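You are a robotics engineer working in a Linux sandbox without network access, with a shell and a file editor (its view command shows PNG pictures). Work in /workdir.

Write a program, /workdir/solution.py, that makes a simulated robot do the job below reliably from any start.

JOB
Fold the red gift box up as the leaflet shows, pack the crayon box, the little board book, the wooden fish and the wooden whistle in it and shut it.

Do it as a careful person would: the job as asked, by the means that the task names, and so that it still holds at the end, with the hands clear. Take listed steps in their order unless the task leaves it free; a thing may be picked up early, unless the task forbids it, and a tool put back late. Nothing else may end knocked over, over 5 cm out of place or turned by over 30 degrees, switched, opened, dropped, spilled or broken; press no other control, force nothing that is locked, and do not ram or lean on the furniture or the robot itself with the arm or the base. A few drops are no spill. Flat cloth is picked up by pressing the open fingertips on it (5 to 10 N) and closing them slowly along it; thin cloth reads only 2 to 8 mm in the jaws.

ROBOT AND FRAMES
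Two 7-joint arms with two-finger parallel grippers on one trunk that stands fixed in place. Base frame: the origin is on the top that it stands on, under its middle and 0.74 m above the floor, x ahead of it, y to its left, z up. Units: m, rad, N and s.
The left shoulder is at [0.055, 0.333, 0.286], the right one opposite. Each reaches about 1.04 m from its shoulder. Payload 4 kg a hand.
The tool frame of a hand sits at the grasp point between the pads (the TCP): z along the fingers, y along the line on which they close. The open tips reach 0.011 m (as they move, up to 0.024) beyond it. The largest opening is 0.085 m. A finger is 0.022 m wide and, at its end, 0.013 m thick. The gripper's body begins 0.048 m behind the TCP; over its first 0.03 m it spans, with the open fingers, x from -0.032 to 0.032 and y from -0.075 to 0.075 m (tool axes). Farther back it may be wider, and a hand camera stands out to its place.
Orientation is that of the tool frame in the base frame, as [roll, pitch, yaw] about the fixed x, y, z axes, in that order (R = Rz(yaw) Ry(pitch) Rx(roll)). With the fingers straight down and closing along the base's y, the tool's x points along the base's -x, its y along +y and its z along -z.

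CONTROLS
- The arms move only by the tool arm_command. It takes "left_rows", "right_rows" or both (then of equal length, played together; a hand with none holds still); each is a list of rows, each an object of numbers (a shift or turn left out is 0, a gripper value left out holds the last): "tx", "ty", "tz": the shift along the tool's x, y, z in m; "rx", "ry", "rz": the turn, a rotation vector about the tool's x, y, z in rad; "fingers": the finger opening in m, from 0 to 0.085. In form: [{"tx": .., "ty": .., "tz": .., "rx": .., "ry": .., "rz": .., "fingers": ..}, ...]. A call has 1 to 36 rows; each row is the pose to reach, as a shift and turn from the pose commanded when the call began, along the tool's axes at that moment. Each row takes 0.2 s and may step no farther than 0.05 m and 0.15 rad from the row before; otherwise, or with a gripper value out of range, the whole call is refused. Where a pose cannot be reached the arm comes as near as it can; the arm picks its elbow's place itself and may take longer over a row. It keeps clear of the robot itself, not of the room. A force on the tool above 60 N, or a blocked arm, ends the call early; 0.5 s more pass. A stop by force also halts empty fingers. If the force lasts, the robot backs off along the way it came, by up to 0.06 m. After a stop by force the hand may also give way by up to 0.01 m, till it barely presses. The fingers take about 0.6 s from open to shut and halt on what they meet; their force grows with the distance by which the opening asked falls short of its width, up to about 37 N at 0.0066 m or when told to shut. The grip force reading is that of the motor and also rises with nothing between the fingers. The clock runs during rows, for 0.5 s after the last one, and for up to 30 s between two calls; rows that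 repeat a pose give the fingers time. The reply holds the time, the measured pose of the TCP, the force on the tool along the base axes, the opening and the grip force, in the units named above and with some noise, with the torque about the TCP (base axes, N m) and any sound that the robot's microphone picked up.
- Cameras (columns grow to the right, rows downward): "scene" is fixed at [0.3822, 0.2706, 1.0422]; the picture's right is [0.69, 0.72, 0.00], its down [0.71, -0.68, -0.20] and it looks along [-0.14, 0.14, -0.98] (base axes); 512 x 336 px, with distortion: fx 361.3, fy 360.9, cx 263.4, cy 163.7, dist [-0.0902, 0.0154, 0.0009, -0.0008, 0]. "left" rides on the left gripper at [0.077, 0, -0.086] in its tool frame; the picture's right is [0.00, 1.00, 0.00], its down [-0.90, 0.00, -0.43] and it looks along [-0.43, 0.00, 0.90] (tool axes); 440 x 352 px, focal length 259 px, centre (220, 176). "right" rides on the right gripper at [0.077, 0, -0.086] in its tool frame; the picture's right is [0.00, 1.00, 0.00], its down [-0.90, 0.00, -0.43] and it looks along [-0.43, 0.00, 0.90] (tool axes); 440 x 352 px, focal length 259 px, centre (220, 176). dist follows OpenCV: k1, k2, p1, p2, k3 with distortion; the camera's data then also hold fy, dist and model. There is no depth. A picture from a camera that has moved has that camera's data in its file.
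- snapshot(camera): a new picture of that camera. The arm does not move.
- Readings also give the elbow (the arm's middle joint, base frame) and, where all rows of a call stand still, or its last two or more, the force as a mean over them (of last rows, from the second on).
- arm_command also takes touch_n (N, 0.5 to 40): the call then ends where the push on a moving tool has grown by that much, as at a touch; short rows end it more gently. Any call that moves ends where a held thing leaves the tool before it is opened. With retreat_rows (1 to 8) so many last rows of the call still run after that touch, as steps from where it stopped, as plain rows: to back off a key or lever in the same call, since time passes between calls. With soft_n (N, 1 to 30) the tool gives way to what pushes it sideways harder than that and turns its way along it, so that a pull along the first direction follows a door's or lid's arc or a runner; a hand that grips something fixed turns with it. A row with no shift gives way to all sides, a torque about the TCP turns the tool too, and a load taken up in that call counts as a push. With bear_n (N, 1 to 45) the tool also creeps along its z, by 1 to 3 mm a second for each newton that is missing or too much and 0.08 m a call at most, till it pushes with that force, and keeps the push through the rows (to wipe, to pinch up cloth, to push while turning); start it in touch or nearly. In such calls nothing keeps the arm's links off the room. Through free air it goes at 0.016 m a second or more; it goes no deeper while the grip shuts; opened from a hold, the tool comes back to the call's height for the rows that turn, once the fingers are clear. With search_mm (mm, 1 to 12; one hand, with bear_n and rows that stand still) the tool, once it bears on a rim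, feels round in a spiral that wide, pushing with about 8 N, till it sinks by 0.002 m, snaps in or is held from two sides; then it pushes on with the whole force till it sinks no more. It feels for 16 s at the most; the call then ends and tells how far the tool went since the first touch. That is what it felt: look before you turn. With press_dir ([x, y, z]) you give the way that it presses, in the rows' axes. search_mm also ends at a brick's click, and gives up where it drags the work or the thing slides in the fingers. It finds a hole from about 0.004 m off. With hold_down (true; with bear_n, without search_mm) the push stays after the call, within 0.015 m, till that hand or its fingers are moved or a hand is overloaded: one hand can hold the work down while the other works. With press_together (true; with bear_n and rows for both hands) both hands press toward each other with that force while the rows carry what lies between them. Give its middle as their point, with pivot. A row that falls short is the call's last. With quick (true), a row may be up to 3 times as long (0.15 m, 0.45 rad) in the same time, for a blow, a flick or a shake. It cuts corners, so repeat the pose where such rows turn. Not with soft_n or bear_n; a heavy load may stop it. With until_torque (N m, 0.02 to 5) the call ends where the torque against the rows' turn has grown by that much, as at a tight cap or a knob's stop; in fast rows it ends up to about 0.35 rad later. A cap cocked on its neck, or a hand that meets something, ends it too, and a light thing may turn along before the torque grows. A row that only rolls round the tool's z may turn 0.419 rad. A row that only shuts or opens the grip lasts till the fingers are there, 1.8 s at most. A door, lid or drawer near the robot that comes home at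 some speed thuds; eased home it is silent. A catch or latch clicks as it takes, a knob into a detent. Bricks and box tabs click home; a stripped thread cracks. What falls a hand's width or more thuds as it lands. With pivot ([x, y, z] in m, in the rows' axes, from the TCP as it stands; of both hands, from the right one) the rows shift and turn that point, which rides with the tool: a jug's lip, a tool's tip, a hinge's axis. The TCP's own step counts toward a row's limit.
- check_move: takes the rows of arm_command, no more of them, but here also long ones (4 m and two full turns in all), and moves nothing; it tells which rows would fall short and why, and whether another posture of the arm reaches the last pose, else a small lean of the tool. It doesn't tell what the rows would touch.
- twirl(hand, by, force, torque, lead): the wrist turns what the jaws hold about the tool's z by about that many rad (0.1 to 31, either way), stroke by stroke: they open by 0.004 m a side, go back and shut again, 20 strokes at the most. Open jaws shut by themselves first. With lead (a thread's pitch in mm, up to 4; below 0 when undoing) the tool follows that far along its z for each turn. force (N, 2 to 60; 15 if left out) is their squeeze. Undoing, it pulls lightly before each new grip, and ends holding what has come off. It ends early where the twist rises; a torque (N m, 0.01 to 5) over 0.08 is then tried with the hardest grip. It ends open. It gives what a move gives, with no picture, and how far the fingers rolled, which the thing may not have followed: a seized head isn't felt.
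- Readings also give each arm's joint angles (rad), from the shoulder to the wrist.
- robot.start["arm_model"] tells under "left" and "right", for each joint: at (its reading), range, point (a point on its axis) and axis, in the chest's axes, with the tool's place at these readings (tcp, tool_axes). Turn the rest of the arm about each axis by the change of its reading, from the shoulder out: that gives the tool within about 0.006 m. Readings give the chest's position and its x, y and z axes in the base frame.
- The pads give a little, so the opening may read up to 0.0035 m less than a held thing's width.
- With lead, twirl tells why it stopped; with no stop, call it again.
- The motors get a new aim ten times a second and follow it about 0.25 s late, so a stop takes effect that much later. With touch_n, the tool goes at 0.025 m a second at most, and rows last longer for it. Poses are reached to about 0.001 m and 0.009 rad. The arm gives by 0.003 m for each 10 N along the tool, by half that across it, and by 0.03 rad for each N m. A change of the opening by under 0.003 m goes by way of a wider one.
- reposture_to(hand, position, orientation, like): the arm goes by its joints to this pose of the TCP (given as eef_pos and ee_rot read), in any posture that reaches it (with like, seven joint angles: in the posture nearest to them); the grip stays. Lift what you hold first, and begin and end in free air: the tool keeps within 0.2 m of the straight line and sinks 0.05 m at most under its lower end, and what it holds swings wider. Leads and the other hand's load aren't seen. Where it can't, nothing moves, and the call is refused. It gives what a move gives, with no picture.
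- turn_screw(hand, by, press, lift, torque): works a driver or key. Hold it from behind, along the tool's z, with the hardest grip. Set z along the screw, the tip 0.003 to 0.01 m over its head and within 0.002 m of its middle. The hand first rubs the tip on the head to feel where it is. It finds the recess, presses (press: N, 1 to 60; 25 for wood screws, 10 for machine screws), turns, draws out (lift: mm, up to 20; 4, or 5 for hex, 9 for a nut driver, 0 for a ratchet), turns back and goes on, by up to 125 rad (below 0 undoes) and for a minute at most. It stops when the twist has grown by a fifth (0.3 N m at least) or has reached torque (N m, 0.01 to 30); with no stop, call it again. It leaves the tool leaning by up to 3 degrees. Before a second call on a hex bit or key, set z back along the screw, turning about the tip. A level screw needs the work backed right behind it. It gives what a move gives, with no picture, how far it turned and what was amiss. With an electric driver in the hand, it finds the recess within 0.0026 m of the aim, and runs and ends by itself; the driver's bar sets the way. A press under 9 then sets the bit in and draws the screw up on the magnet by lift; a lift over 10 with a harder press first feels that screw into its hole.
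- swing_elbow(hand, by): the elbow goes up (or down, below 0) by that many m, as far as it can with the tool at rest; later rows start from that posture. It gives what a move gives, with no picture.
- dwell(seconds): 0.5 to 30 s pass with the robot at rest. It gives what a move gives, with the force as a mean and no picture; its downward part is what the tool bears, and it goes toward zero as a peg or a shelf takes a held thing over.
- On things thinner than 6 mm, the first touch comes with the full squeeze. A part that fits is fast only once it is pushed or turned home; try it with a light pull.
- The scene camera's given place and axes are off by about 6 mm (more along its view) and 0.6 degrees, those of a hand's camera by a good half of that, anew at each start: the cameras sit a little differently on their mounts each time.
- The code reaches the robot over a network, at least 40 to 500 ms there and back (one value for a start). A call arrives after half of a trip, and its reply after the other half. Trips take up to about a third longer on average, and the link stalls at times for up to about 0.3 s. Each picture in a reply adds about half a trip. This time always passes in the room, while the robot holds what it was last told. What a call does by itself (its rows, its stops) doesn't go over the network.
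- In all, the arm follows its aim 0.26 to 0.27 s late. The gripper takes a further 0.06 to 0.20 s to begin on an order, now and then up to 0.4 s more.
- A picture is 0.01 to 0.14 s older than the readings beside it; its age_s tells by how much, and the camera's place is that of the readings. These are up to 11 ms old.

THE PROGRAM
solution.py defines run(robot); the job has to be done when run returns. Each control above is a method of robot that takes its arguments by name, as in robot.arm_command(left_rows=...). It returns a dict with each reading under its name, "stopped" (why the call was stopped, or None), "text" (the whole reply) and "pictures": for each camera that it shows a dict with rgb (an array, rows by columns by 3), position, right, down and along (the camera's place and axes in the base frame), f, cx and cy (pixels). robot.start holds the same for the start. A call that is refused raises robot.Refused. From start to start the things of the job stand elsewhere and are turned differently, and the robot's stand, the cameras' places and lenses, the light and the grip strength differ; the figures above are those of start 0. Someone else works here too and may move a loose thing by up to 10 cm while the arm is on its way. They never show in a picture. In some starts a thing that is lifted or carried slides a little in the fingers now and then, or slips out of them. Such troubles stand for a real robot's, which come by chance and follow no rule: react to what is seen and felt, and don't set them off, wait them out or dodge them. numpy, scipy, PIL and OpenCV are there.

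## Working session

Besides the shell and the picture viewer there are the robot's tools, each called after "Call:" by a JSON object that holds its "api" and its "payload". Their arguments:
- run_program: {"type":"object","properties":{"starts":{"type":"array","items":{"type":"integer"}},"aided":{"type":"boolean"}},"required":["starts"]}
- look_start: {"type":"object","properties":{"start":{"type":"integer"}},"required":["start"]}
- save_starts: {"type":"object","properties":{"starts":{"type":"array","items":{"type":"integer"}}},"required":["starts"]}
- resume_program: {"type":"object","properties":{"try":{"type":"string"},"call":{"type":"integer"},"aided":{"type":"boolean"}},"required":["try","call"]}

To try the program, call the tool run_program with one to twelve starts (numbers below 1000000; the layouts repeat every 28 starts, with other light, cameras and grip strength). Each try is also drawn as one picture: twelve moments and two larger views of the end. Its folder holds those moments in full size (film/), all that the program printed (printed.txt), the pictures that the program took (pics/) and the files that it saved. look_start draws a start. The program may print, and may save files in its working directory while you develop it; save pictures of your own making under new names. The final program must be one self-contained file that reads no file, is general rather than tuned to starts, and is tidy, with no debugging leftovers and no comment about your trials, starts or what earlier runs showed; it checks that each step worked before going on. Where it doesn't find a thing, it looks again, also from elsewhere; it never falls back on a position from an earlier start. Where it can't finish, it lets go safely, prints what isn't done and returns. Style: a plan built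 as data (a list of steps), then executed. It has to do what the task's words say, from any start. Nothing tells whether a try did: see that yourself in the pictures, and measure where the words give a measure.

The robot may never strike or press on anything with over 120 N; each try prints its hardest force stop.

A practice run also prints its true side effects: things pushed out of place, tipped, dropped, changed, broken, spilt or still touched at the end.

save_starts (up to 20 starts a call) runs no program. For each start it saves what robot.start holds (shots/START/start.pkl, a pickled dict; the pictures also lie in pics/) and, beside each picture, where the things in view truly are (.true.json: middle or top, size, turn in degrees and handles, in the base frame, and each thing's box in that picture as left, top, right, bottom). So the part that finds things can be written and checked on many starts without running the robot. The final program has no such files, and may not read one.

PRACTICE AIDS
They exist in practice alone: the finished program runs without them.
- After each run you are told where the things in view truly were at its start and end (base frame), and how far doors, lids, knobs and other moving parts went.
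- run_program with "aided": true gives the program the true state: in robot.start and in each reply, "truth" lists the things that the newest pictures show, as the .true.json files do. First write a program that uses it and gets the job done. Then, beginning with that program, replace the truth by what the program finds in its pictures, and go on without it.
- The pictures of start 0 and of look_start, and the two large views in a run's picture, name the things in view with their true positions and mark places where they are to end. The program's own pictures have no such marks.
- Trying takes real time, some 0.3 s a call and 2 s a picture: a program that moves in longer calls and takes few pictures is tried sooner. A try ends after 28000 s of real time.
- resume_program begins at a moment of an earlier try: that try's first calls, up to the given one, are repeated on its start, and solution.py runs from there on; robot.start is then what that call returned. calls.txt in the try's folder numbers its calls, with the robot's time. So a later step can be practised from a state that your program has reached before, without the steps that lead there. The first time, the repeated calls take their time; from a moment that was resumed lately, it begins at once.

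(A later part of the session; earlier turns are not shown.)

```bash
cd /workdir && cat parts/6_room.py parts/7_strokes.py
```

```text
# ------------------------------------------------------------------------------------------------ the room
TABLE_DEPTH = 0.70  # from the table's free side to the side along the wall
TALL = 0.28  # whatever else stands on the table is taken to be this high
CELL = 0.01


class Room:
    """The table, the wall behind it, what else stands on it, and the things of the job."""

    def __init__(self, posts):
        self.posts, self.points = posts, grid((-0.6, -1.3), (1.1, 1.3), CELL)
        self.sides, self.things = [], None
        self.apart = np.zeros(self.points.shape[:2])

    def outline_table(self, pictures):
        """The table's sides as (outward normal, distance): those where the floor shows, and the far one."""
        floor = share(pictures, self.points, [picture.floor for picture in pictures])[0] > 0.35
        plain = share(pictures, self.points, [picture.plain for picture in pictures])[0] > 0.5
        brink = floor & morph(plain & ~floor, cv2.MORPH_DILATE, 2) & morph(~floor, cv2.MORPH_DILATE, 1)
        slope = unit(np.stack(np.gradient(ndimage.gaussian_filter(1.0 * floor - plain, 2)), -1))[brink]

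        def longest(angles, depth):
            best = 0, None, None
            for angle in angles:
                out = heading(angle)
                at = np.sort(self.points[brink][slope @ out[:2] > 0.8] @ out)
                at = at[(at > (self.posts @ out).max() + 0.02) & (at < (self.posts @ out).min() + depth)]
                votes = np.searchsorted(at, at + 1.5 * CELL) - np.arange(len(at))
                if len(at) and votes.max() > best[0]:
                    best = votes.max(), angle, at[np.argmax(votes)]
            return best

        votes, angle, distance = longest(np.arange(0, 360, 0.5), TABLE_DEPTH)
        if votes < 25:
            raise Failed("the table's edge was not seen")
        self.sides = [(heading(angle + 180), TABLE_DEPTH - distance), (heading(angle), distance)]
        ends = [longest([angle + side], np.inf) for side in (90, -90)]
        self.sides += [(heading(angle), distance) for votes, angle, distance in ends if votes > 15]

    def find_others(self, pictures, ours):
        """Mark where the table is not seen to be bare, except at the points of the job's own things."""
        plain, views = share(pictures, self.points, [picture.plain for picture in pictures])
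        from_posts = norm(self.points[:, :, None] - self.posts).min(-1)
        bare = (plain > 0.5) | (from_posts < 0.075) | (views == 0) & (from_posts < 0.16) | (self.inside(self.points) < 0.025)
        bare |= cKDTree(ours[:, :2]).query(self.points[..., :2], distance_upper_bound=0.03)[0] < 0.025
        blobs, _ = ndimage.label(~bare, np.ones((3, 3)))
        others = morph(~bare & (np.bincount(blobs.ravel()) > 5)[blobs], cv2.MORPH_CLOSE, 4)
        self.apart = CELL * ndimage.distance_transform_edt(~others)

    def inside(self, points):
        """How far points lie inside the table's outline."""
        return np.min([distance - points @ out for out, distance in self.sides], 0)

    def from_others(self, points):
        """How far points are from the wall and from whatever is no part of the job."""
        cells = (points[..., :2] - self.points[0, 0, :2]) / CELL
        level = ndimage.map_coordinates(self.apart, cells.reshape(-1, 2).T, order=1, mode="nearest").reshape(cells.shape[:-1])
        distance = np.hypot(level, np.maximum(points[..., 2] - TALL, 0))
        return np.minimum(distance, self.sides[0][1] - points @ self.sides[0][0]) if self.sides else distance

    def clearance(self, balls):
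        """How far each ball of an arm is from the table and all that is on it."""
        distance = np.minimum(self.from_others(balls), balls[..., 2])
        if self.things is not None:
            low = balls[..., 2] < self.things.maxes[2] + 0.1
            distance[low] = np.minimum(distance[low], self.things.query(balls[low], distance_upper_bound=0.1)[0])
        return distance - RADII


# ------------------------------------------------------------------------------------------------ strokes
# A stroke is a list of moves of the working hand, in the box's frame. Creases spring back, so each is bent well past
# its place and held there. A way of doing a fold offers several holds for the other hand and several variants of
# each stroke; which of them suit the arms depends on where the box lies.
Move = namedtuple("Move", "verb way amount")
Method = namedtuple("Method", "holds strokes")
NIP = Move("nip", [], None)
HOLD = Move("hold", [], None)
LID_HINGE, LID_LENGTH = vec(0, 0.062, 0.0605), 0.114


def go(way, step=0.045):
    return Move("go", way, step)


def stay(seconds):
    return Move("stay", [], seconds)


def raised(pose, by=0.08):
    return shifted(pose, by * Z)


def poses_of(stroke):
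    return [pose for move in stroke for pose in move.way]


def blend(x, xs, *tables):
    return [np.interp(x, xs, table) for table in tables]


def pinch_hold(u, camera, lean=0, down=0.0):
    """The front wall in the jaws."""
    pose = opened(tips(vec(u, -0.059, 0.024), tool(camera * X, np.sign(u) * X, lean)), 0.034)
    return Move("pinch", [drawn_back(pose, 0.11), pose], down)


def pinch_holds(side, spots, down=0.0):
    return [pinch_hold(-side * u, camera, lean, down) for camera in SIDES for u, lean in spots]


def press_hold(point, camera_side, toward, lean, newtons):
    """The open fingertips pressed on flat card."""
    pose = tips(point + (THICK + 0.011 * sin(lean)) * Z, tool(camera_side, toward, lean), 0.06)
    return Move("press", [raised(pose, 0.12), pose], newtons)


def beside(crease, out, camera, far, high, lean=0.0):
    """The shut fingertips' inner edge so far out from a crease and so high."""
    return tips(crease + far * out + high * Z, tool(camera * out, out, lean), edge=-camera)


def behind(hinge, out, fold, radius, angle, R, half_width=0.00625):
    """The shut fingertips on the back of a panel that has turned by an angle from one direction toward another."""
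    push = fold * cos(angle) - out * sin(angle)
    standoff = 0.0015 + abs(0.011 * R[:, 0] @ push) + abs(half_width * R[:, 1] @ push)
    return tips(hinge + radius * (out * cos(angle) + fold * sin(angle)) - standoff * push, R)


def find_edge(crease, out, camera, length, droop):
    """Come down next to a flat flap and feel for the table and for the flap's edge."""
    start = beside(crease, out, camera, length + 0.009, 0.012)
    return [go([raised(start), start]), Move("edge", [beside(crease, out, camera, length, 0)], droop)]


def bent_over(crease, out, radius, angle, lean):
    return beside(crease, out, 1, radius * cos(angle) + 0.0015 * sin(angle), radius * sin(angle) + 0.0015 * (1 - cos(angle)), lean)


def front_wall(u):
    """Lift the edge by pressing on it, get behind the wall and push it far over."""
    crease = vec(u, -0.059, 0)
    lift = [(0.0485 * cos(a), 0.06 * sin(a), 0) for a in (0, 5, 10, 20, 35)] + [(0.03, 0.038, 0), (0.015, 0.043, 0), (0.0015, 0.047, 8)]
    over = [bent_over(crease, -Y, 0.047, a, *blend(a, [90, 150], [8, 20])) for a in range(90, 151, 10)]
    stroke = [*find_edge(crease, -Y, 1, 0.0584, 0.004), go([beside(crease, -Y, 1, *spot) for spot in lift], 0.004),
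              go(over[1:]), stay(25), go(over[::-1] + [beside(crease, -Y, 1, 0.02, z) for z in (0.05, 0.11)])]
    holds = [press_hold(vec(u, 0.03, 0), camera * Y, Y, lean, 38) for camera in SIDES for lean in (25, 35)]
    return Method(holds, [[stroke]])


def back_wall(side):
    """Lift the lid by the edge of its tuck flap, slide down its back and push the wall far over."""
    crease, middle = vec(side * 0.05, 0.059, 0), vec(0, 0.059, 0)
    lift = [(0.2263 - np.interp(a, [0, 20], [0.003, 0.005]), a, np.interp(a, [0, 40, 70], [0, 10, 35])) for a in range(0, 71, 5)]
    lift += [(0.2, a, np.interp(a, [70, 120], [35, 10])) for a in range(70, 121, 10)]
    lift = [beside(crease, Y, 1, r * cos(a), r * sin(a), lean) for r, a, lean in lift]
    over = [bent_over(middle, Y, r, a, 10) for r, a in ((0.1, 116), (0.048, 116), (0.048, 126), (0.048, 138), (0.048, 150))]
    away = [beside(middle, Y, 1, far, high, 25) for far, high in ((0.03, 0.05), (0.08, 0.08), (0.1, 0.15))]
    stroke = [*find_edge(crease, Y, 1, 0.2263, 0.007), go(lift[:15], 0.02), go(lift[15:] + over), stay(25), go(over[:0:-1] + away)]
    return Method([press_hold(vec(side * 0.185, 0, 0), camera * X, side * X, 15, 30) for camera in SIDES], [[stroke]])


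def ears(side):
    """Push the back ear and the front ear of one side round toward each other."""
    def sideways(angle):
        return heading(angle) * vec(side, 1, 1)

    def back(a):
        camera, lean, toward = blend(a, [-25, 0, 30, 60, 90, 120, 155], [-25, -30, -40, -60, -80, -90, -90],
                                     [40, 35, 30, 24, 19, 19, 22], [-25, -35, -55, -80, -90, -90, -90])
        R = tool(sideways(camera), sideways(toward), lean)
        return behind(vec(side * 0.095, 0.059, 0.03), side * X, -Y, np.interp(a, [0, 60], [0.049, 0.04]), a, R)

    def front(a):
        return behind(vec(side * 0.095, -0.059, 0.042), side * X, Y, 0.036, a, tool(-Y), 0.014)

    def stroke(way):
        start, end = shifted(way[0], vec(side * 0.03, 0, 0.01)), shifted(way[7], vec(side * 0.03, 0, 0.02))
        return [go([raised(start, 0.05), start] + way), stay(10), go(way[:6:-1] + [end, raised(end, 0.04)])]

    return Method(pinch_holds(side, [(0.06, 0), (0.06, 10)]), [[stroke([back(a) for a in np.linspace(-25, 155, 13)])],
                                                               [stroke([front(a) for a in np.linspace(-35, 155, 13)])]])


def side_wall(side):
    """Lift the side flap, push its inner wall over the ears, roll it down in the jaws and slide its tabs home."""
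    crease, out = vec(side * 0.0982, 0, 0), side * X

    def jaws(*spans):
        return [tips(vec(side * (inner + outer) / 2, -0.015, z), tool(-Y), outer - inner) for inner, outer, z in spans]

    def stroke(camera):
        lift = [(0.1231 - np.interp(a, [0, 20], [0.003, 0.004]), a, np.interp(a, [0, 40, 70], [0, 8, 30])) for a in range(0, 71, 10)]
        way = [beside(crease, out, camera, r * cos(a), r * sin(a), lean) for r, a, lean in lift + [(0.102, 70, 30), (0.102, 80, 30)]]
        way += [behind(vec(side * 0.095, 0, 0.06), out, Z, 0.042, a, tool(camera * out, out, np.interp(a, [90, 150], [22, 0])))
                for a in range(95, 171, 15)]
        return [*find_edge(crease, out, camera, 0.1231, 0.004), go(way, 0.02),
                go(jaws((0.058, 0.058, 0.068), (0.058, 0.075, 0.068), (0.058, 0.092, 0.068), (0.058, 0.108, 0.068),
                        (0.058, 0.108, 0.055)), 0.01),
                go(jaws((0.058, 0.1005, 0.046), (0.06, 0.1005, 0.034), (0.064, 0.1005, 0.022), (0.07, 0.1005, 0.014),
                        (0.077, 0.1, 0.012), (0.084, 0.1, 0.012)), 0.004),
                go(jaws((0.0945, 0.0955, 0.012))), stay(3), go(jaws((0.0915, 0.0985, 0.012))),
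                Move("click", jaws((0.0915, 0.0985, 0.003)), 0.003), go(jaws((0.08, 0.11, 0.012))), go(jaws((0.08, 0.11, 0.1)))]

    return Method(pinch_holds(side, [(0.06, 0), (0.06, 10)], 0.002), [[stroke(camera) for camera in SIDES]])


def twisting(way, keep):
    """Nip a flap from above, turn it along a way and let go part of the way back."""
    start, end = opened(way[0], 0.04), opened(way[keep], 0.04)
    return [go([drawn_back(start, 0.06), start]), NIP, go(way), go(way[:keep - 1:-1]), go([end]), go([drawn_back(end, 0.05)])]


def wing(side):
    """Break the wing's crease by a twist, then squeeze the wing flat on the lid with the jaws from the side."""
    def twist(pitch):
        hinge, turns = vec(side * 0.087, 0.06, 0.136), turn(Z, -side * np.linspace(0, 100, 11))
        return [tips(hinge + T @ vec(side * 0.031, 0, 0), T @ tool(side * X, side * X, pitch)) for T in turns]

    def jaws(*spots):
        R = tool(-side * X, side * X, 45)
        return [tips(vec(side * (0.087 + out), 0.062 + front + opening / 2, z), R, opening, 1) for out, front, z, opening in spots]

    inward = jaws((0.07, -0.018, 0.15, 0.045), (0.05, -0.018, 0.112, 0.045), (0.028, -0.024, 0.112, 0.045), (0.012, -0.033, 0.112, 0.045),
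                  (-0.006, -0.034, 0.112, 0.045), (-0.018, -0.027, 0.112, 0.033), (-0.024, -0.016, 0.112, 0.019),
                  (-0.024, -0.0075, 0.112, 0.009))
    outward = jaws((-0.02, -0.062, 0.112, 0.075), (0.05, -0.062, 0.16, 0.075))
    squeezes = [[go(flip(inward), 0.008), stay(8), go(flip(outward))] for flip in (list, spun)]
    return Method(pinch_holds(side, [(0.025, 10), (0.025, 20), (0.04, 10)], 0.0015),
                  [[twisting(twist(15), 7), twisting(spun(twist(30)), 7)], squeezes])


def on_lid(u, lid, radius):
    """A point on the outer face of the lid when it has swung forward by an angle."""
    return vec(u, np.interp(lid, [0, 30], [0.063, 0.0585]), LID_HINGE[2]) + turn(X, lid) @ vec(0, 0.0015, radius)


def on_tuck(u, lid, tuck, depth):
    return on_lid(u, lid, LID_LENGTH) - turn(X, lid) @ vec(0, 0.0015, 0) + turn(X, lid + tuck) @ vec(0, 0.0015, depth)


def spanning(camera, rear, front, opening):
    """Open jaws with one fingertip at each point."""
    lean = np.degrees(np.arctan2(rear[2] - front[2], rear[1] - front[1]))
    return tips((rear + front) / 2, tool(camera * X, -Y, lean), opening)


def astride(u, camera, lid, tuck, depth, opening):
    """Open jaws over the ridge between the lid and its tuck flap: one fingertip on each."""
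    front, foot, up = on_tuck(u, lid, tuck, depth), on_lid(u, lid, 0), turn(X, lid) @ Z
    radius = (front - foot) @ up
    radius -= np.sqrt(max(opening ** 2 - norm(front - foot - radius * up) ** 2, 0))
    return spanning(camera, foot + radius * up, front, opening)


def pushing_tuck(u, camera, angles):
    return [tips(on_tuck(u, -6, tuck, 0.034) + 0.018 * Y, tool(camera * X), 0.036) for tuck in angles]


def tuck_flap(side):
    """Break the tuck flap's crease by a twist, then bend it down between the open fingertips."""
    def twist(camera, lean):
        turns = [(turn(X, 2 - 13 * t), turn(X, 2 + 65 * t)) for t in np.linspace(0, 1, 9)]
        return [tips(LID_HINGE + side * 0.035 * X + LID_LENGTH * lid @ Z + 0.018 * tuck @ Z, tuck @ tool(camera * X, X, side * lean))
                for lid, tuck in turns]

    def bend(camera):
        way = pushing_tuck(side * 0.03, camera, (20, 40, 60, 80, 95))
        deep = [astride(side * 0.03, camera, -4, tuck, depth, 0.036) for tuck, depth in ((112, 0.0345), (120, 0.0335))]
        return [go([raised(way[0], 0.04)] + way + deep, 0.008), stay(5), go([way[3], way[2], raised(way[2], 0.05)], 0.01)]

    return Method(pinch_holds(side, [(0.06, 0), (0.06, 10)], 0.0015),
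                  [[twisting(twist(camera, lean), 5) for camera in SIDES for lean in (0, 25)], [bend(camera) for camera in SIDES]])


def lid():
    """Swing the lid down with its tuck flap kept bent, so that it enters the box, while the other hand backs the box."""
    def stroke(camera):
        take = pushing_tuck(0, camera, (60, 80, 95))
        take += [astride(0, camera, angle, 112, 0.0345, 0.036) for angle in (-4, 0, 15)]
        swing = [astride(0, camera, *spot) for spot in ((30, 112, 0.036, 0.042), (42, 113, 0.035, 0.05), (52, 114, 0.034, 0.05),
                                                        (60, 114, 0.033, 0.05), (66, 113, 0.032, 0.05), (72, 110, 0.03, 0.05))]
        shut = [spanning(camera, on_lid(0, angle, 0.064), on_lid(0, angle, 0.064) - opening * turn(X, dip) @ Y, opening)
                for angle, opening, dip in ((73, 0.062, 5), (74, 0.075, 0), (80, 0.075, 0), (85, 0.075, 0), (90, 0.075, 0), (93, 0.075, 0))]
        return [go([raised(take[0], 0.04)] + take, 0.008), HOLD, go(swing, 0.008), go(shut[:1], 0.008), go(shut[1:2], 0.008),
                go(shut[2:], 0.005), stay(10), go([raised(shut[-1], 0.01)], 0.005), go([raised(shut[-1])])]

    stop = tips(vec(0, 0.061, 0.045), tool(Y, Y, 40), 0.06, -1)
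    return Method([Move("stop", [shifted(stop, vec(0, 0.06, 0.02)), stop], None)], [[stroke(camera) for camera in SIDES]])


Slot = namedtuple("Slot", "u v yaws lean")
SLOTS = {"crayon box": Slot(-0.052, 0.006, [-90], 15), "wooden fish": Slot(0.057, 0.019, [-90], 15),
         "wooden whistle": Slot(0.022, -0.03, [0, 180], 0), "board book": Slot(0.005, 0.02, [-90], 15)}
Grasp = namedtuple("Grasp", "name turn lean tilt")


def grasps(name, leans, tilts=(0,)):
    length = np.ptp(TOYS[name].outline[:, 0])
    turns = range(0, 360, 90 if length < TOYS[name].width + 0.005 else 180)
    return [Grasp(name, angle, lean, tilt) for angle in turns for lean in leans for tilt in tilts]


def grasp_way(grasp):
    """From above to the grip on a toy, in the toy's frame."""
    width, R = TOYS[grasp.name].width, turn(X, grasp.tilt) @ tool(X, X, grasp.lean)
    height = max(0.009, 0.002 + 0.011 * abs(sin(grasp.lean)) + (width / 2 + 0.018) * abs(sin(grasp.tilt)))
    pose = opened(tips(height * Z, turn(Z, grasp.turn) @ R, width), min(width + 0.024, OPEN))
    return [drawn_back(pose, 0.1), pose]


def slot_ways(grasp):
    """The ways from above the box to a toy on its floor, in the box's frame."""
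    slot, outline, ways = SLOTS[grasp.name], TOYS[grasp.name].outline, []
    for yaw in slot.yaws:
        middle = turn(Z, yaw - grasp.turn) @ (outline.min(0) + outline.max(0)) / 2
        pose = raised(Place(slot.u - middle[0], slot.v - middle[1], yaw - grasp.turn).pose(grasp_way(grasp)[1]), THICK)
        ways.append([raised(pose, 0.085), pose])
    return ways
```

```bash
cd /workdir && cat mock.py vt.py util.py && cat solution.py
```

```text
"""kinematic stand-in: python mock.py START  -> runs solution.run, checks row limits and joint slack"""
import sys, numpy as np, runpy
from scipy.spatial.transform import Rotation as Rot
from util import load, truth
import gift as G
class Refused(Exception): pass
class Mock:
    Refused=Refused
    def __init__(s,i):
        s.start=load(abs(i))
        if i<0:
            for h,y in (('left',.5),('right',-.5)): s.start[h+'_eef_pos']=[.33,y,.32]; s.start[h+'_ee_rot']=[np.pi,0,0]
        i=abs(i); s.start['truth']=list(truth(i).values()); s.s={k:v for k,v in s.start.items() if k!='pictures'}; s.s['text']=''; s.s['stopped']=None
        s.arm={h:G.Arm(s.start,h) for h in G.HANDS}; s.n=0; s.rows=0
    def rep(s): s.n+=1; return dict(s.s,pictures={})
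    def pose(s,h): return np.array(s.s[h+'_eef_pos']),Rot.from_euler('xyz',s.s[h+'_ee_rot']).as_matrix()
    def arm_command(s,**k):
        for h in G.HANDS:
            rows=k.get(h+'_rows')
            if not rows: continue
            assert 1<=len(rows)<=36; s.rows+=len(rows)
            p,R=s.pose(h); lp,lR=p,R; W=[G.Pose(p,R,0)]
            for r in rows:
                q=p+R@[r.get(n,0) for n in('tx','ty','tz')]; Q=R@Rot.from_rotvec([r.get(n,0) for n in('rx','ry','rz')]).as_matrix()
                assert np.linalg.norm(q-lp)<=0.05 and np.linalg.norm(G.rotvec(lR.T@Q))<=0.15,'step'
                if 'fingers' in r: assert 0<=r['fingers']<=0.085; s.s[h+'_opening']=r['fingers']
                lp,lR=q,Q; W.append(G.Pose(q,Q,0))
            sl,balls=s.arm[h].along(*G.arrays(W)); o=G.other(h)
            g=G.gap(balls,s.arm[o].balls(*s.pose(o),np.array(s.s[o+'_elbow']))).min(); q,e,_=s.arm[h].posture(lp,lR)
            if sl[1:].min()<0.03 or g<0.01: print(f'   !! call {s.n+1} {h} slack {sl.min():.2f} gap {g:.3f} q',np.round(q,2))
            s.s[h+'_eef_pos']=list(lp); s.s[h+'_ee_rot']=list(Rot.from_matrix(lR).as_euler('xyz')); s.s[h+'_elbow']=list(e)
            s.s[h+'_contact_force']=[0,0,k.get('bear_n',0)]
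        return s.rep()
    def dwell(s,seconds): assert .5<=seconds<=30; return s.rep()
    def snapshot(s,camera): return dict(s.rep(),pictures={camera:s.start['pictures'][camera]})
if __name__=='__main__':
  for a in sys.argv[1:]:
    import io,contextlib
    m=Mock(int(a)); f=io.StringIO()
    try:
        with contextlib.redirect_stdout(f): runpy.run_path('solution.py')['run'](m)
    finally:
        print(a,'calls',m.n,'rows',m.rows,'|'.join(l for l in f.getvalue().split('\n') if '!!' in l or 'cpu' in l))
from gift import *
from util import pics,truth,sheet,load
np.set_printoptions(precision=4,suppress=True,linewidth=200)
POSTS=np.array([(x,y,z) for x,y in ((0,0),(.058,.333),(.058,-.333)) for z in np.arange(0.02,.36,.04)])
def mk(run):
    lens={h:np.zeros(7) for h in HANDS}; raw=pics(run)
    P=[Picture(d,lens[d['hand']],POSTS,np.full(len(POSTS),.048)) for d in raw]
    for p,d in zip(P,raw): p.rgb=d['rgb']; p.hand=d['hand']
    return P,lens
def draw(p,place,angles,k=2):
    im=cv2.resize(p.rgb,None,fx=k,fy=k,interpolation=cv2.INTER_CUBIC); m=cv2.resize(p.seen.astype(np.uint8),None,fx=k,fy=k)>0; im[~m]=im[~m]//2+np.uint8([0,0,60])
    c=p.contour(place,angles)
    for name,(R,t) in p.faces(place,angles).items():
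        for q in p.pixels(c[name]@R.T+t): cv2.circle(im,tuple(np.int32(((q+.5)*k-.5)*8)),8,(0,255,255),-1,cv2.LINE_AA,3)
    return im
import numpy as np, cv2, pickle, json, glob
def project(cam, P):
    P=np.asarray(P,float)
    d=P-np.asarray(cam['position'])
    z=d@np.asarray(cam['along']); zz=np.where(z>1e-4,z,np.nan)
    x=d@np.asarray(cam['right'])/zz; y=d@np.asarray(cam['down'])/zz
    if 'dist' in cam:
        k1,k2,p1,p2,k3=cam['dist']
        r2=x*x+y*y; r2=np.where(r2<1.6,r2,np.nan)
        s=1+k1*r2+k2*r2*r2+k3*r2**3
        x,y=x*s+2*p1*x*y+p2*(r2+2*x*x), y*s+p1*(r2+2*y*y)+2*p2*x*y
    return np.stack([cam['f']*x+cam['cx'], cam.get('fy',cam['f'])*y+cam['cy']],-1)
def topdown(cam,x0,x1,y0,y1,res,z=0.0):
    xs=np.arange(x1,x0,-res); ys=np.arange(y1,y0,-res)
    X,Y=np.meshgrid(xs,ys,indexing='ij')
    uv=np.nan_to_num(project(cam,np.stack([X,Y,np.full_like(X,z)],-1)),nan=-10).astype(np.float32)
    return cv2.remap(np.ascontiguousarray(cam['rgb']),uv[...,0],uv[...,1],cv2.INTER_CUBIC)
def load(i): return pickle.load(open(f'/workdir/shots/{i}/start.pkl','rb'))
def truth(i):
    T={}
    for f in glob.glob(f'/workdir/shots/{i}/pics/*.true.json'):
        for t in json.load(open(f))['things']: T[t['name']]=t
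    return T
def pics(run,cams=('left','right')):
    from PIL import Image
    out=[]
    for f in sorted(glob.glob(f'/workdir/runs/{run}/pics/*.json')):
        if '.true' in f or f.split('_')[-1][:-5] not in cams: continue
        j=json.load(open(f)); j={k:(np.array(v) if isinstance(v,list) else v) for k,v in j.items()}
        j['rgb']=np.array(Image.open(f[:-5]+'.png').convert('RGB')); j['hand']=f.split('_')[-1][:-5]; j['file']=f; out.append(j)
    return out
def sheet(ims,cols,name='v/a.png',scale=1.0):
    ims=[cv2.resize(np.ascontiguousarray(i if i.ndim==3 else np.dstack([i]*3)),None,fx=scale,fy=scale,interpolation=cv2.INTER_AREA if scale<1 else cv2.INTER_CUBIC) for i in ims]
    h=max(i.shape[0] for i in ims); w=max(i.shape[1] for i in ims); rows=(len(ims)+cols-1)//cols
    m=np.zeros((rows*h,cols*w,3),np.uint8)
    for k,i in enumerate(ims): m[k//cols*h:k//cols*h+i.shape[0],k%cols*w:k%cols*w+i.shape[1]]=i
    cv2.imwrite('/workdir/'+name,m[...,::-1])
import sys; sys.path.insert(0,'/workdir')
from gift import *
import time
class Unknown:
    def clearance(s,balls): return balls[...,2]-RADII-0.25
def run(robot):
    b=Body(robot); room=Unknown(); t=time.process_time()
    for h in HANDS:
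        p,R,o=b.aim[h]; roll=b.last[h+'_joint angles'][6]*np.sign(robot.start['arm_model'][h]['axis'][0][2])
        top=vec(p[0],p[1],0.34)
        b.move(h,[Pose(top,R,OPEN),Pose(top,turn(Z,-np.clip(np.degrees(roll),-35,35))@R,OPEN)])
    for h,s in (('left',1),('right',-1)): b.travel(h,Pose(vec(.33,s*.5,.34),tool(X),OPEN),room)
    for h,s in (('left',1),('right',-1)):
        for x,y,a in ((.33,.5,0),(.28,.62,-60),(.33,.1,-165),(.33,.1,0),(.32,.3,115)):
            b.travel(h,Pose(vec(x,s*y,.34),tool(heading(s*a)),OPEN),room); b.picture(h)
            print(h,np.round(b.last[h+'_joint angles'],2))
        b.travel(h,Pose(vec(.33,s*.5,.34),tool(X),OPEN),room)
    print('cpu',time.process_time()-t)
```

View /workdir/start0/pics/000_scene.png

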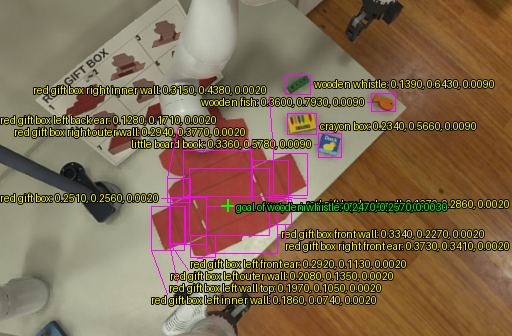

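```bash
cd /workdir && wc -l core.py strokes.py aid.py && grep -n "def " strokes.py aid.py && sed -n 1,110p strokes.py
```

```text
  284 core.py
  188 strokes.py
   32 aid.py
  504 total
strokes.py:3:def corner(point,R,toward):
strokes.py:7:def pad(point,R,opening):
strokes.py:9:def pinch(u,side,opening,lean=0.0):
strokes.py:12:def up(pose,dz): return (pose[0]+dz*Z,*pose[1:])
strokes.py:13:def best(b,P,options,hands=HANDS):
strokes.py:17:def against(point,push,R,wide=0.00625):
strokes.py:21:def swing(hinge,out,fold,r,a):
strokes.py:25:def bearing(s,az): return vec(s*cos(az),sin(az),0)
strokes.py:26:def back_ear(s,a):
strokes.py:30:def front_ear(s,a,side=1):
strokes.py:33:def wing(s,a):
strokes.py:37:def shift(pose,d): return (pose[0]+d,*pose[1:])
strokes.py:38:def spun(way):
strokes.py:40:def world(Q,way):
strokes.py:43:def rate(arms,Q,holds,strokes):
strokes.py:45:    def alone(h,way):
strokes.py:64:def show(arms,holds,strokes,xs=(0.32,0.27,0.22),ys=np.arange(0.2,-0.21,-0.1),yaws=np.arange(-180,180,15)):
strokes.py:67:def wall_holds(s): return [pinch(-s*0.06,c,0.03,l) for c in (1,-1) for l in (0,10)]
strokes.py:68:def ears(s):
strokes.py:70:def relocate(b,P,Q):
strokes.py:80:def choose(b,P,stage,tag):
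strokes.py:83:def side_at(s,c,out,z,lean=0): return corner(vec(s*(0.0982+out),0,z),tool(c*s*X,s*X,lean),-s*X)
strokes.py:84:def side_lift(s,c,r=0.124,z0=0.0003):
strokes.py:86:def side_over(s,c,a,r=0.042):
strokes.py:90:def side_up(s,c):
strokes.py:92:def side(s):
strokes.py:94:def jaws(s,inner,outer,z,v=-0.015):
strokes.py:97:def roll(s):
strokes.py:99:def seat(s,z): return vec(s*0.094,-0.012,z+TIP),tool(-Y),0.0
strokes.py:100:def side_up(s,c):
strokes.py:102:def side(s):
strokes.py:105:def wing_at(s,r,v,z,opening,pitch=40):
strokes.py:109:def wing(s,last=0.009):
strokes.py:111:def wings(s): return wall_holds(s),[[wing(s),spun(wing(s))]]
strokes.py:112:def lid_point(phi,r,tau=0,b=0,u=0):
strokes.py:114:def twist_at(s,c,phi,tau,opening=0.0,depth=0.018,side=0):
strokes.py:117:def twist(s,c,side=0): return [twist_at(s,c,2-20*t,80*t,side=side) for t in np.linspace(0,1,9)]
strokes.py:118:def twists(s): return wall_holds(s),[[twist(s,c,sd) for c in (1,-1) for sd in (0,25)]]
strokes.py:119:def vblock(c,phi,tau,b,u=0,gap=0.0):
strokes.py:124:def vform(s,c): return [vblock(c,-6,t,0.034,s*0.03,g) for t,g in ((20,.02),(40,.015),(60,.01),(80,.005),(95,.002),(112,0))]
strokes.py:125:def vswing(s,c): return [vblock(c,p,t,b,s*0.03) for p,t,b in ((0,112,.035),(10,112,.035),(20,112,.035),(30,112,.035),(40,112,.035),(48,112,.034),(55,112,.032),(62,112,.028),(68,110,.02),(75,105,.012))]
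strokes.py:126:def tucks(s): return wall_holds(s),twists(s)[1]+[[vform(s,c)+vswing(s,c)[:1] for c in (1,-1)]]
strokes.py:127:def wing_pinch(s,a,opening=0.0,pitch=15):
strokes.py:130:def wing_twist(s,pitch=15,top=100): return [wing_pinch(s,a,0.0,pitch) for a in np.linspace(0,top,11)]
strokes.py:131:def wing(s,last=0.009):
strokes.py:133:def mid_holds(s): return [pinch(-s*u,c,0.03,l) for c in (1,-1) for u,l in ((0.025,10),(0.025,20),(0.04,10))]
strokes.py:134:def wings(s): return mid_holds(s),[[wing_twist(s,15),spun(wing_twist(s,30))],[wing(s),spun(wing(s))]]
strokes.py:135:def lid_face(phi,r,u):
strokes.py:138:def tuck_face(phi,tau,b,u):
strokes.py:141:def span(c,rear,front):
strokes.py:144:def vswing(s,c):
strokes.py:147:def vshut(s,c):
strokes.py:150:def back_stop(u=0.0,v=0.0615,lean=40):
strokes.py:153:def twist(s,c,side=0): return [twist_at(s,c,2-13*t,78*t,side=side) for t in np.linspace(0,1,9)]
strokes.py:154:def vform(s,c): return [vblock(c,-6,t,0.034,s*0.015,g) for t,g in ((20,.02),(40,.015),(60,.01),(80,.005),(95,.002),(112,0))]
strokes.py:155:def closing():
strokes.py:157:def vswing(s,c):
strokes.py:160:def vshut(s,c):
strokes.py:163:def rim_hold(s,lean=25,v=0.0):
strokes.py:166:def vee(c,u,phi,tau,b,o):
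strokes.py:170:def vform(s,c):
strokes.py:175:def vswing(s,c):
strokes.py:177:def vshut(s,c):
strokes.py:180:def closing(s):
strokes.py:182:def vform(s,c):
strokes.py:185:def vswing(s,c):
strokes.py:187:def closing(s):
aid.py:4:    def __init__(s,robot):
aid.py:6:    def note(s,r):
aid.py:9:    def call(s,name,**k):
aid.py:15:    def place(s):
aid.py:22:    def now(s):
aid.py:24:    def bw(s):
aid.py:29:    def say(s,tag,h=None,P=None):
from core import *
TIP=0.0239
def corner(point,R,toward):
    """TCP pose with the shut tips' edge that faces `toward` at point"""
    s=np.sign(R[:,0]@toward)
    return point-R@vec(s*0.011,0,TIP),R,0.0
def pad(point,R,opening):
    return point-R@vec(0,0,reach(opening)),R,opening
def pinch(u,side,opening,lean=0.0):
    R=tool(side*X,np.sign(u)*X,lean)
    return vec(u,-0.059,0.024)-R@vec(0,0,TIP),R,opening
def up(pose,dz): return (pose[0]+dz*Z,*pose[1:])
def best(b,P,options,hands=HANDS):
    L=[(float(b.arm[h].slack(*arrays(densify([w[0]]+w)))),i,h) for i,w in enumerate(P.way(o) for o in options) for h in hands]
    return max(L)
BLOCK=np.array([[x,y,0] for x in (-.011,.011) for y in (-.00625,.00625)])
def against(point,push,R,wide=0.00625):
    """shut fingertips, their middle level with point, touching the plane through point that faces -push"""
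    stand=((BLOCK*vec(1,wide/0.00625,1))@R.T@push).max()
    return point-push*stand-R@vec(0,0,TIP),R,0.0
def swing(hinge,out,fold,r,a):
    """a point on the back of a panel turned by a from `out` toward `fold`, and the way it is pushed"""
    n=fold*cos(a)-out*sin(a)
    return hinge+r*(out*cos(a)+fold*sin(a))-0.0015*n,n
def bearing(s,az): return vec(s*cos(az),sin(az),0)
def back_ear(s,a):
    p,n=swing(vec(s*.095,.059,0.03),s*X,-Y,np.interp(a,[0,60],[0.049,0.04]),a)
    c,lam,d=(np.interp(a,[-25,0,30,60,90,120,155],t) for t in ([-25,-30,-40,-60,-80,-90,-90],[40,35,30,24,19,19,22],[-25,-35,-55,-80,-90,-90,-90]))
    return against(p,n,tool(bearing(s,c),bearing(s,d),lam))
def front_ear(s,a,side=1):
    p,n=swing(vec(s*.095,-.059,0.042),s*X,Y,0.036,a)
    return against(p,n,tool(-Y),0.014)
def wing(s,a):
    p,n=swing(vec(s*.087,.057,0.095),s*X,-Y,0.034,a)
    c,lam,d=(np.interp(a,[-20,0,30,60,90,120,150],t) for t in ([0,0,-20,-40,-65,-80,-90],[15,15,15,17,21,25,30],[10,0,-10,-40,-60,-80,-95]))
    return against(p,n,tool(bearing(s,c),bearing(s,d),lam))
def shift(pose,d): return (pose[0]+d,*pose[1:])
def spun(way):
    return [(p,R*vec(-1,-1,1),o) for p,R,o in way]
def world(Q,way):
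    p,R=arrays(way); c,s=cos(Q[:,2]),sin(Q[:,2]); T=np.zeros((len(Q),3,3)); T[:,0,0]=T[:,1,1]=c; T[:,0,1]=-s; T[:,1,0]=s; T[:,2,2]=1
    return p@np.swapaxes(T,1,2)+np.c_[Q[:,:2],0*c][:,None],T[:,None]@R
def rate(arms,Q,holds,strokes):
    """best score per box pose, and the choice (holder, hold, variants)"""
    def alone(h,way):
        P,R=world(Q,way); c,r=arms[h].balls(P,R); o=arms[other(h)].shoulder
        post=np.minimum((np.linalg.norm(c[...,:2],axis=-1)-r-0.05).min((1,2)),(np.linalg.norm(c[...,:2]-o[:2],axis=-1)-r-0.07).min((1,2)))
        return np.minimum(arms[h].slack(P,R),post*8),(c,r)
    S=[];C=[]
    for H in HANDS:
        W=[[alone(other(H),w) for w in ways] for ways in strokes]
        for i,hold in enumerate(holds):
            sc,hb=alone(H,[hold]); pick=[]
            for ways in W:
                t=[]
                for s,(c,r) in ways:
                    ok=(np.minimum(s,sc)>0); g=np.full(len(Q),-1.0)
                    if ok.any(): g[ok]=gap((c[ok],r),(hb[0][ok],hb[1])).min(-1)*8+0.1
                    t.append(np.minimum(s,g))
                sc=np.minimum(sc,np.max(t,0)); pick.append(np.argmax(t,0))
            S.append(sc); C.append((H,i,np.array(pick).T))
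    k=np.argmax(S,0)
    return np.max(S,0),lambda n:(C[k[n]][0],C[k[n]][1],C[k[n]][2][n])
def show(arms,holds,strokes,xs=(0.32,0.27,0.22),ys=np.arange(0.2,-0.21,-0.1),yaws=np.arange(-180,180,15)):
    Q=np.array([(x,y,a) for x in xs for y in ys for a in yaws]); S,_=rate(arms,Q,holds,strokes); S=S.reshape(len(xs),len(ys),-1)
    for i,x in enumerate(xs): print(x,'|'.join(''.join('.' if v<0.08 else str(min(9,int(v*20))) for v in row) for row in S[i]))
def wall_holds(s): return [pinch(-s*0.06,c,0.03,l) for c in (1,-1) for l in (0,10)]
def ears(s):
    return wall_holds(s),[[[back_ear(s,a) for a in np.linspace(-25,155,13)]],[[front_ear(s,a) for a in np.linspace(-35,155,13)]]]
def relocate(b,P,Q):
    n=2+int(abs(Q[2]-P.yaw)/15); T=np.linspace([P.x,P.y,P.yaw],Q,n); path=[Place(*q) for q in T]
    opts=[(float(b.arm[h].slack(*arrays([q.way([pinch(u,s,0)])[0] for q in path]))),h,u,s) for h in HANDS for u in (-.035,.035) for s in (1,-1)]
    sl,h,u,s=max(opts)
    if sl<0.1:
        M=T[n//2]; P=relocate(b,P,M); return relocate(b,P,(Q[0],Q[1],Q[2]-M[2]+P.yaw))
    b.travel(h,P.way([pinch(u,s,0.035)])[0]); b.grip(h,0.0)
    b.move(h,[up(q.way([pinch(u,s,0)])[0],0.0003) for q in path],step=0.02)
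    b.grip(h,0.03); b.move(h,[up(b.here(h),0.08)]); b.rest(h)
    return path[-1]
def choose(b,P,stage,tag):
    S,c=rate(b.arm,np.array([[P.x,P.y,P.yaw]]),*stage); H,i,pick=c(0); print(tag,'score %.2f'%S[0],H,i,pick)
    return H,other(H),P.way([stage[0][i]])[0],[P.way(w[k]) for w,k in zip(stage[1],pick)]
def side_at(s,c,out,z,lean=0): return corner(vec(s*(0.0982+out),0,z),tool(c*s*X,s*X,lean),-s*X)
def side_lift(s,c,r=0.124,z0=0.0003):
    return [side_at(s,c,q*cos(k),z0*cos(k)+q*sin(k),np.interp(k,[0,40,70],[0,8,30])) for k,q in ((k,r-np.interp(k,[0,20,70],[0.003,0.004,0.004])) for k in range(0,71,10))]
def side_over(s,c,a,r=0.042):
    """a: the inner wall's direction, 90 = straight up"""
    p,n=swing(vec(s*0.095,0,0.06),s*X,Z,r,a)
    return against(p,n,tool(c*s*X,s*X,np.interp(a,[90,150],[22,0])))
def side_up(s,c):
    return [side_at(s,c,0.102*cos(k),0.102*sin(k),30) for k in (70,80)]+[side_over(s,c,a) for a in range(95,201,15)]
def side(s):
    return wall_holds(s),[[side_lift(s,c)+side_up(s,c) for c in (1,-1)]]
def jaws(s,inner,outer,z,v=-0.015):
    o=outer-inner
    return vec(s*(inner+outer)/2,v,z+reach(o)),tool(-Y),o
def roll(s):
    return [jaws(s,*w) for w in ((.058,.058,.068),(.058,.075,.068),(.058,.092,.068),(.058,.108,.068),(.058,.108,.055),(.058,.1005,.046),(.06,.1005,.034),(.069,.1005,.03),(.078,.1,.03),(.085,.1,.03),(.092,.0975,.03))]
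def seat(s,z): return vec(s*0.094,-0.012,z+TIP),tool(-Y),0.0
def side_up(s,c):
    return [side_at(s,c,0.102*cos(k),0.102*sin(k),30) for k in (70,80)]+[side_over(s,c,a) for a in range(95,171,15)]
def side(s):
    return wall_holds(s),[[side_lift(s,c)+side_up(s,c)+roll(s) for c in (1,-1)]]
LID_V,LID_Z=0.062,0.0605
def wing_at(s,r,v,z,opening,pitch=40):
    """open jaws from the side; the front pad's leading corner r beyond the wing's crease, v behind the lid, at height z"""
    R=tool(-s*X,s*X,pitch)
    return vec(s*(0.087+r),LID_V+v+opening/2,z)-R@vec(0.011,0,reach(opening)),R,opening
def wing(s,last=0.009):
    return [wing_at(s,*w) for w in ((.036,.03,.1,.045),(.036,0,.1,.045),(.033,-.016,.1,.045),(.018,-.029,.105,.045),(.004,-.032,.125,.045),(-.008,-.031,.148,.04),(-.02,-.024,.15,.028),(-.024,-.015,.15,.017),(-.024,.0015-last,.15,last))]
```

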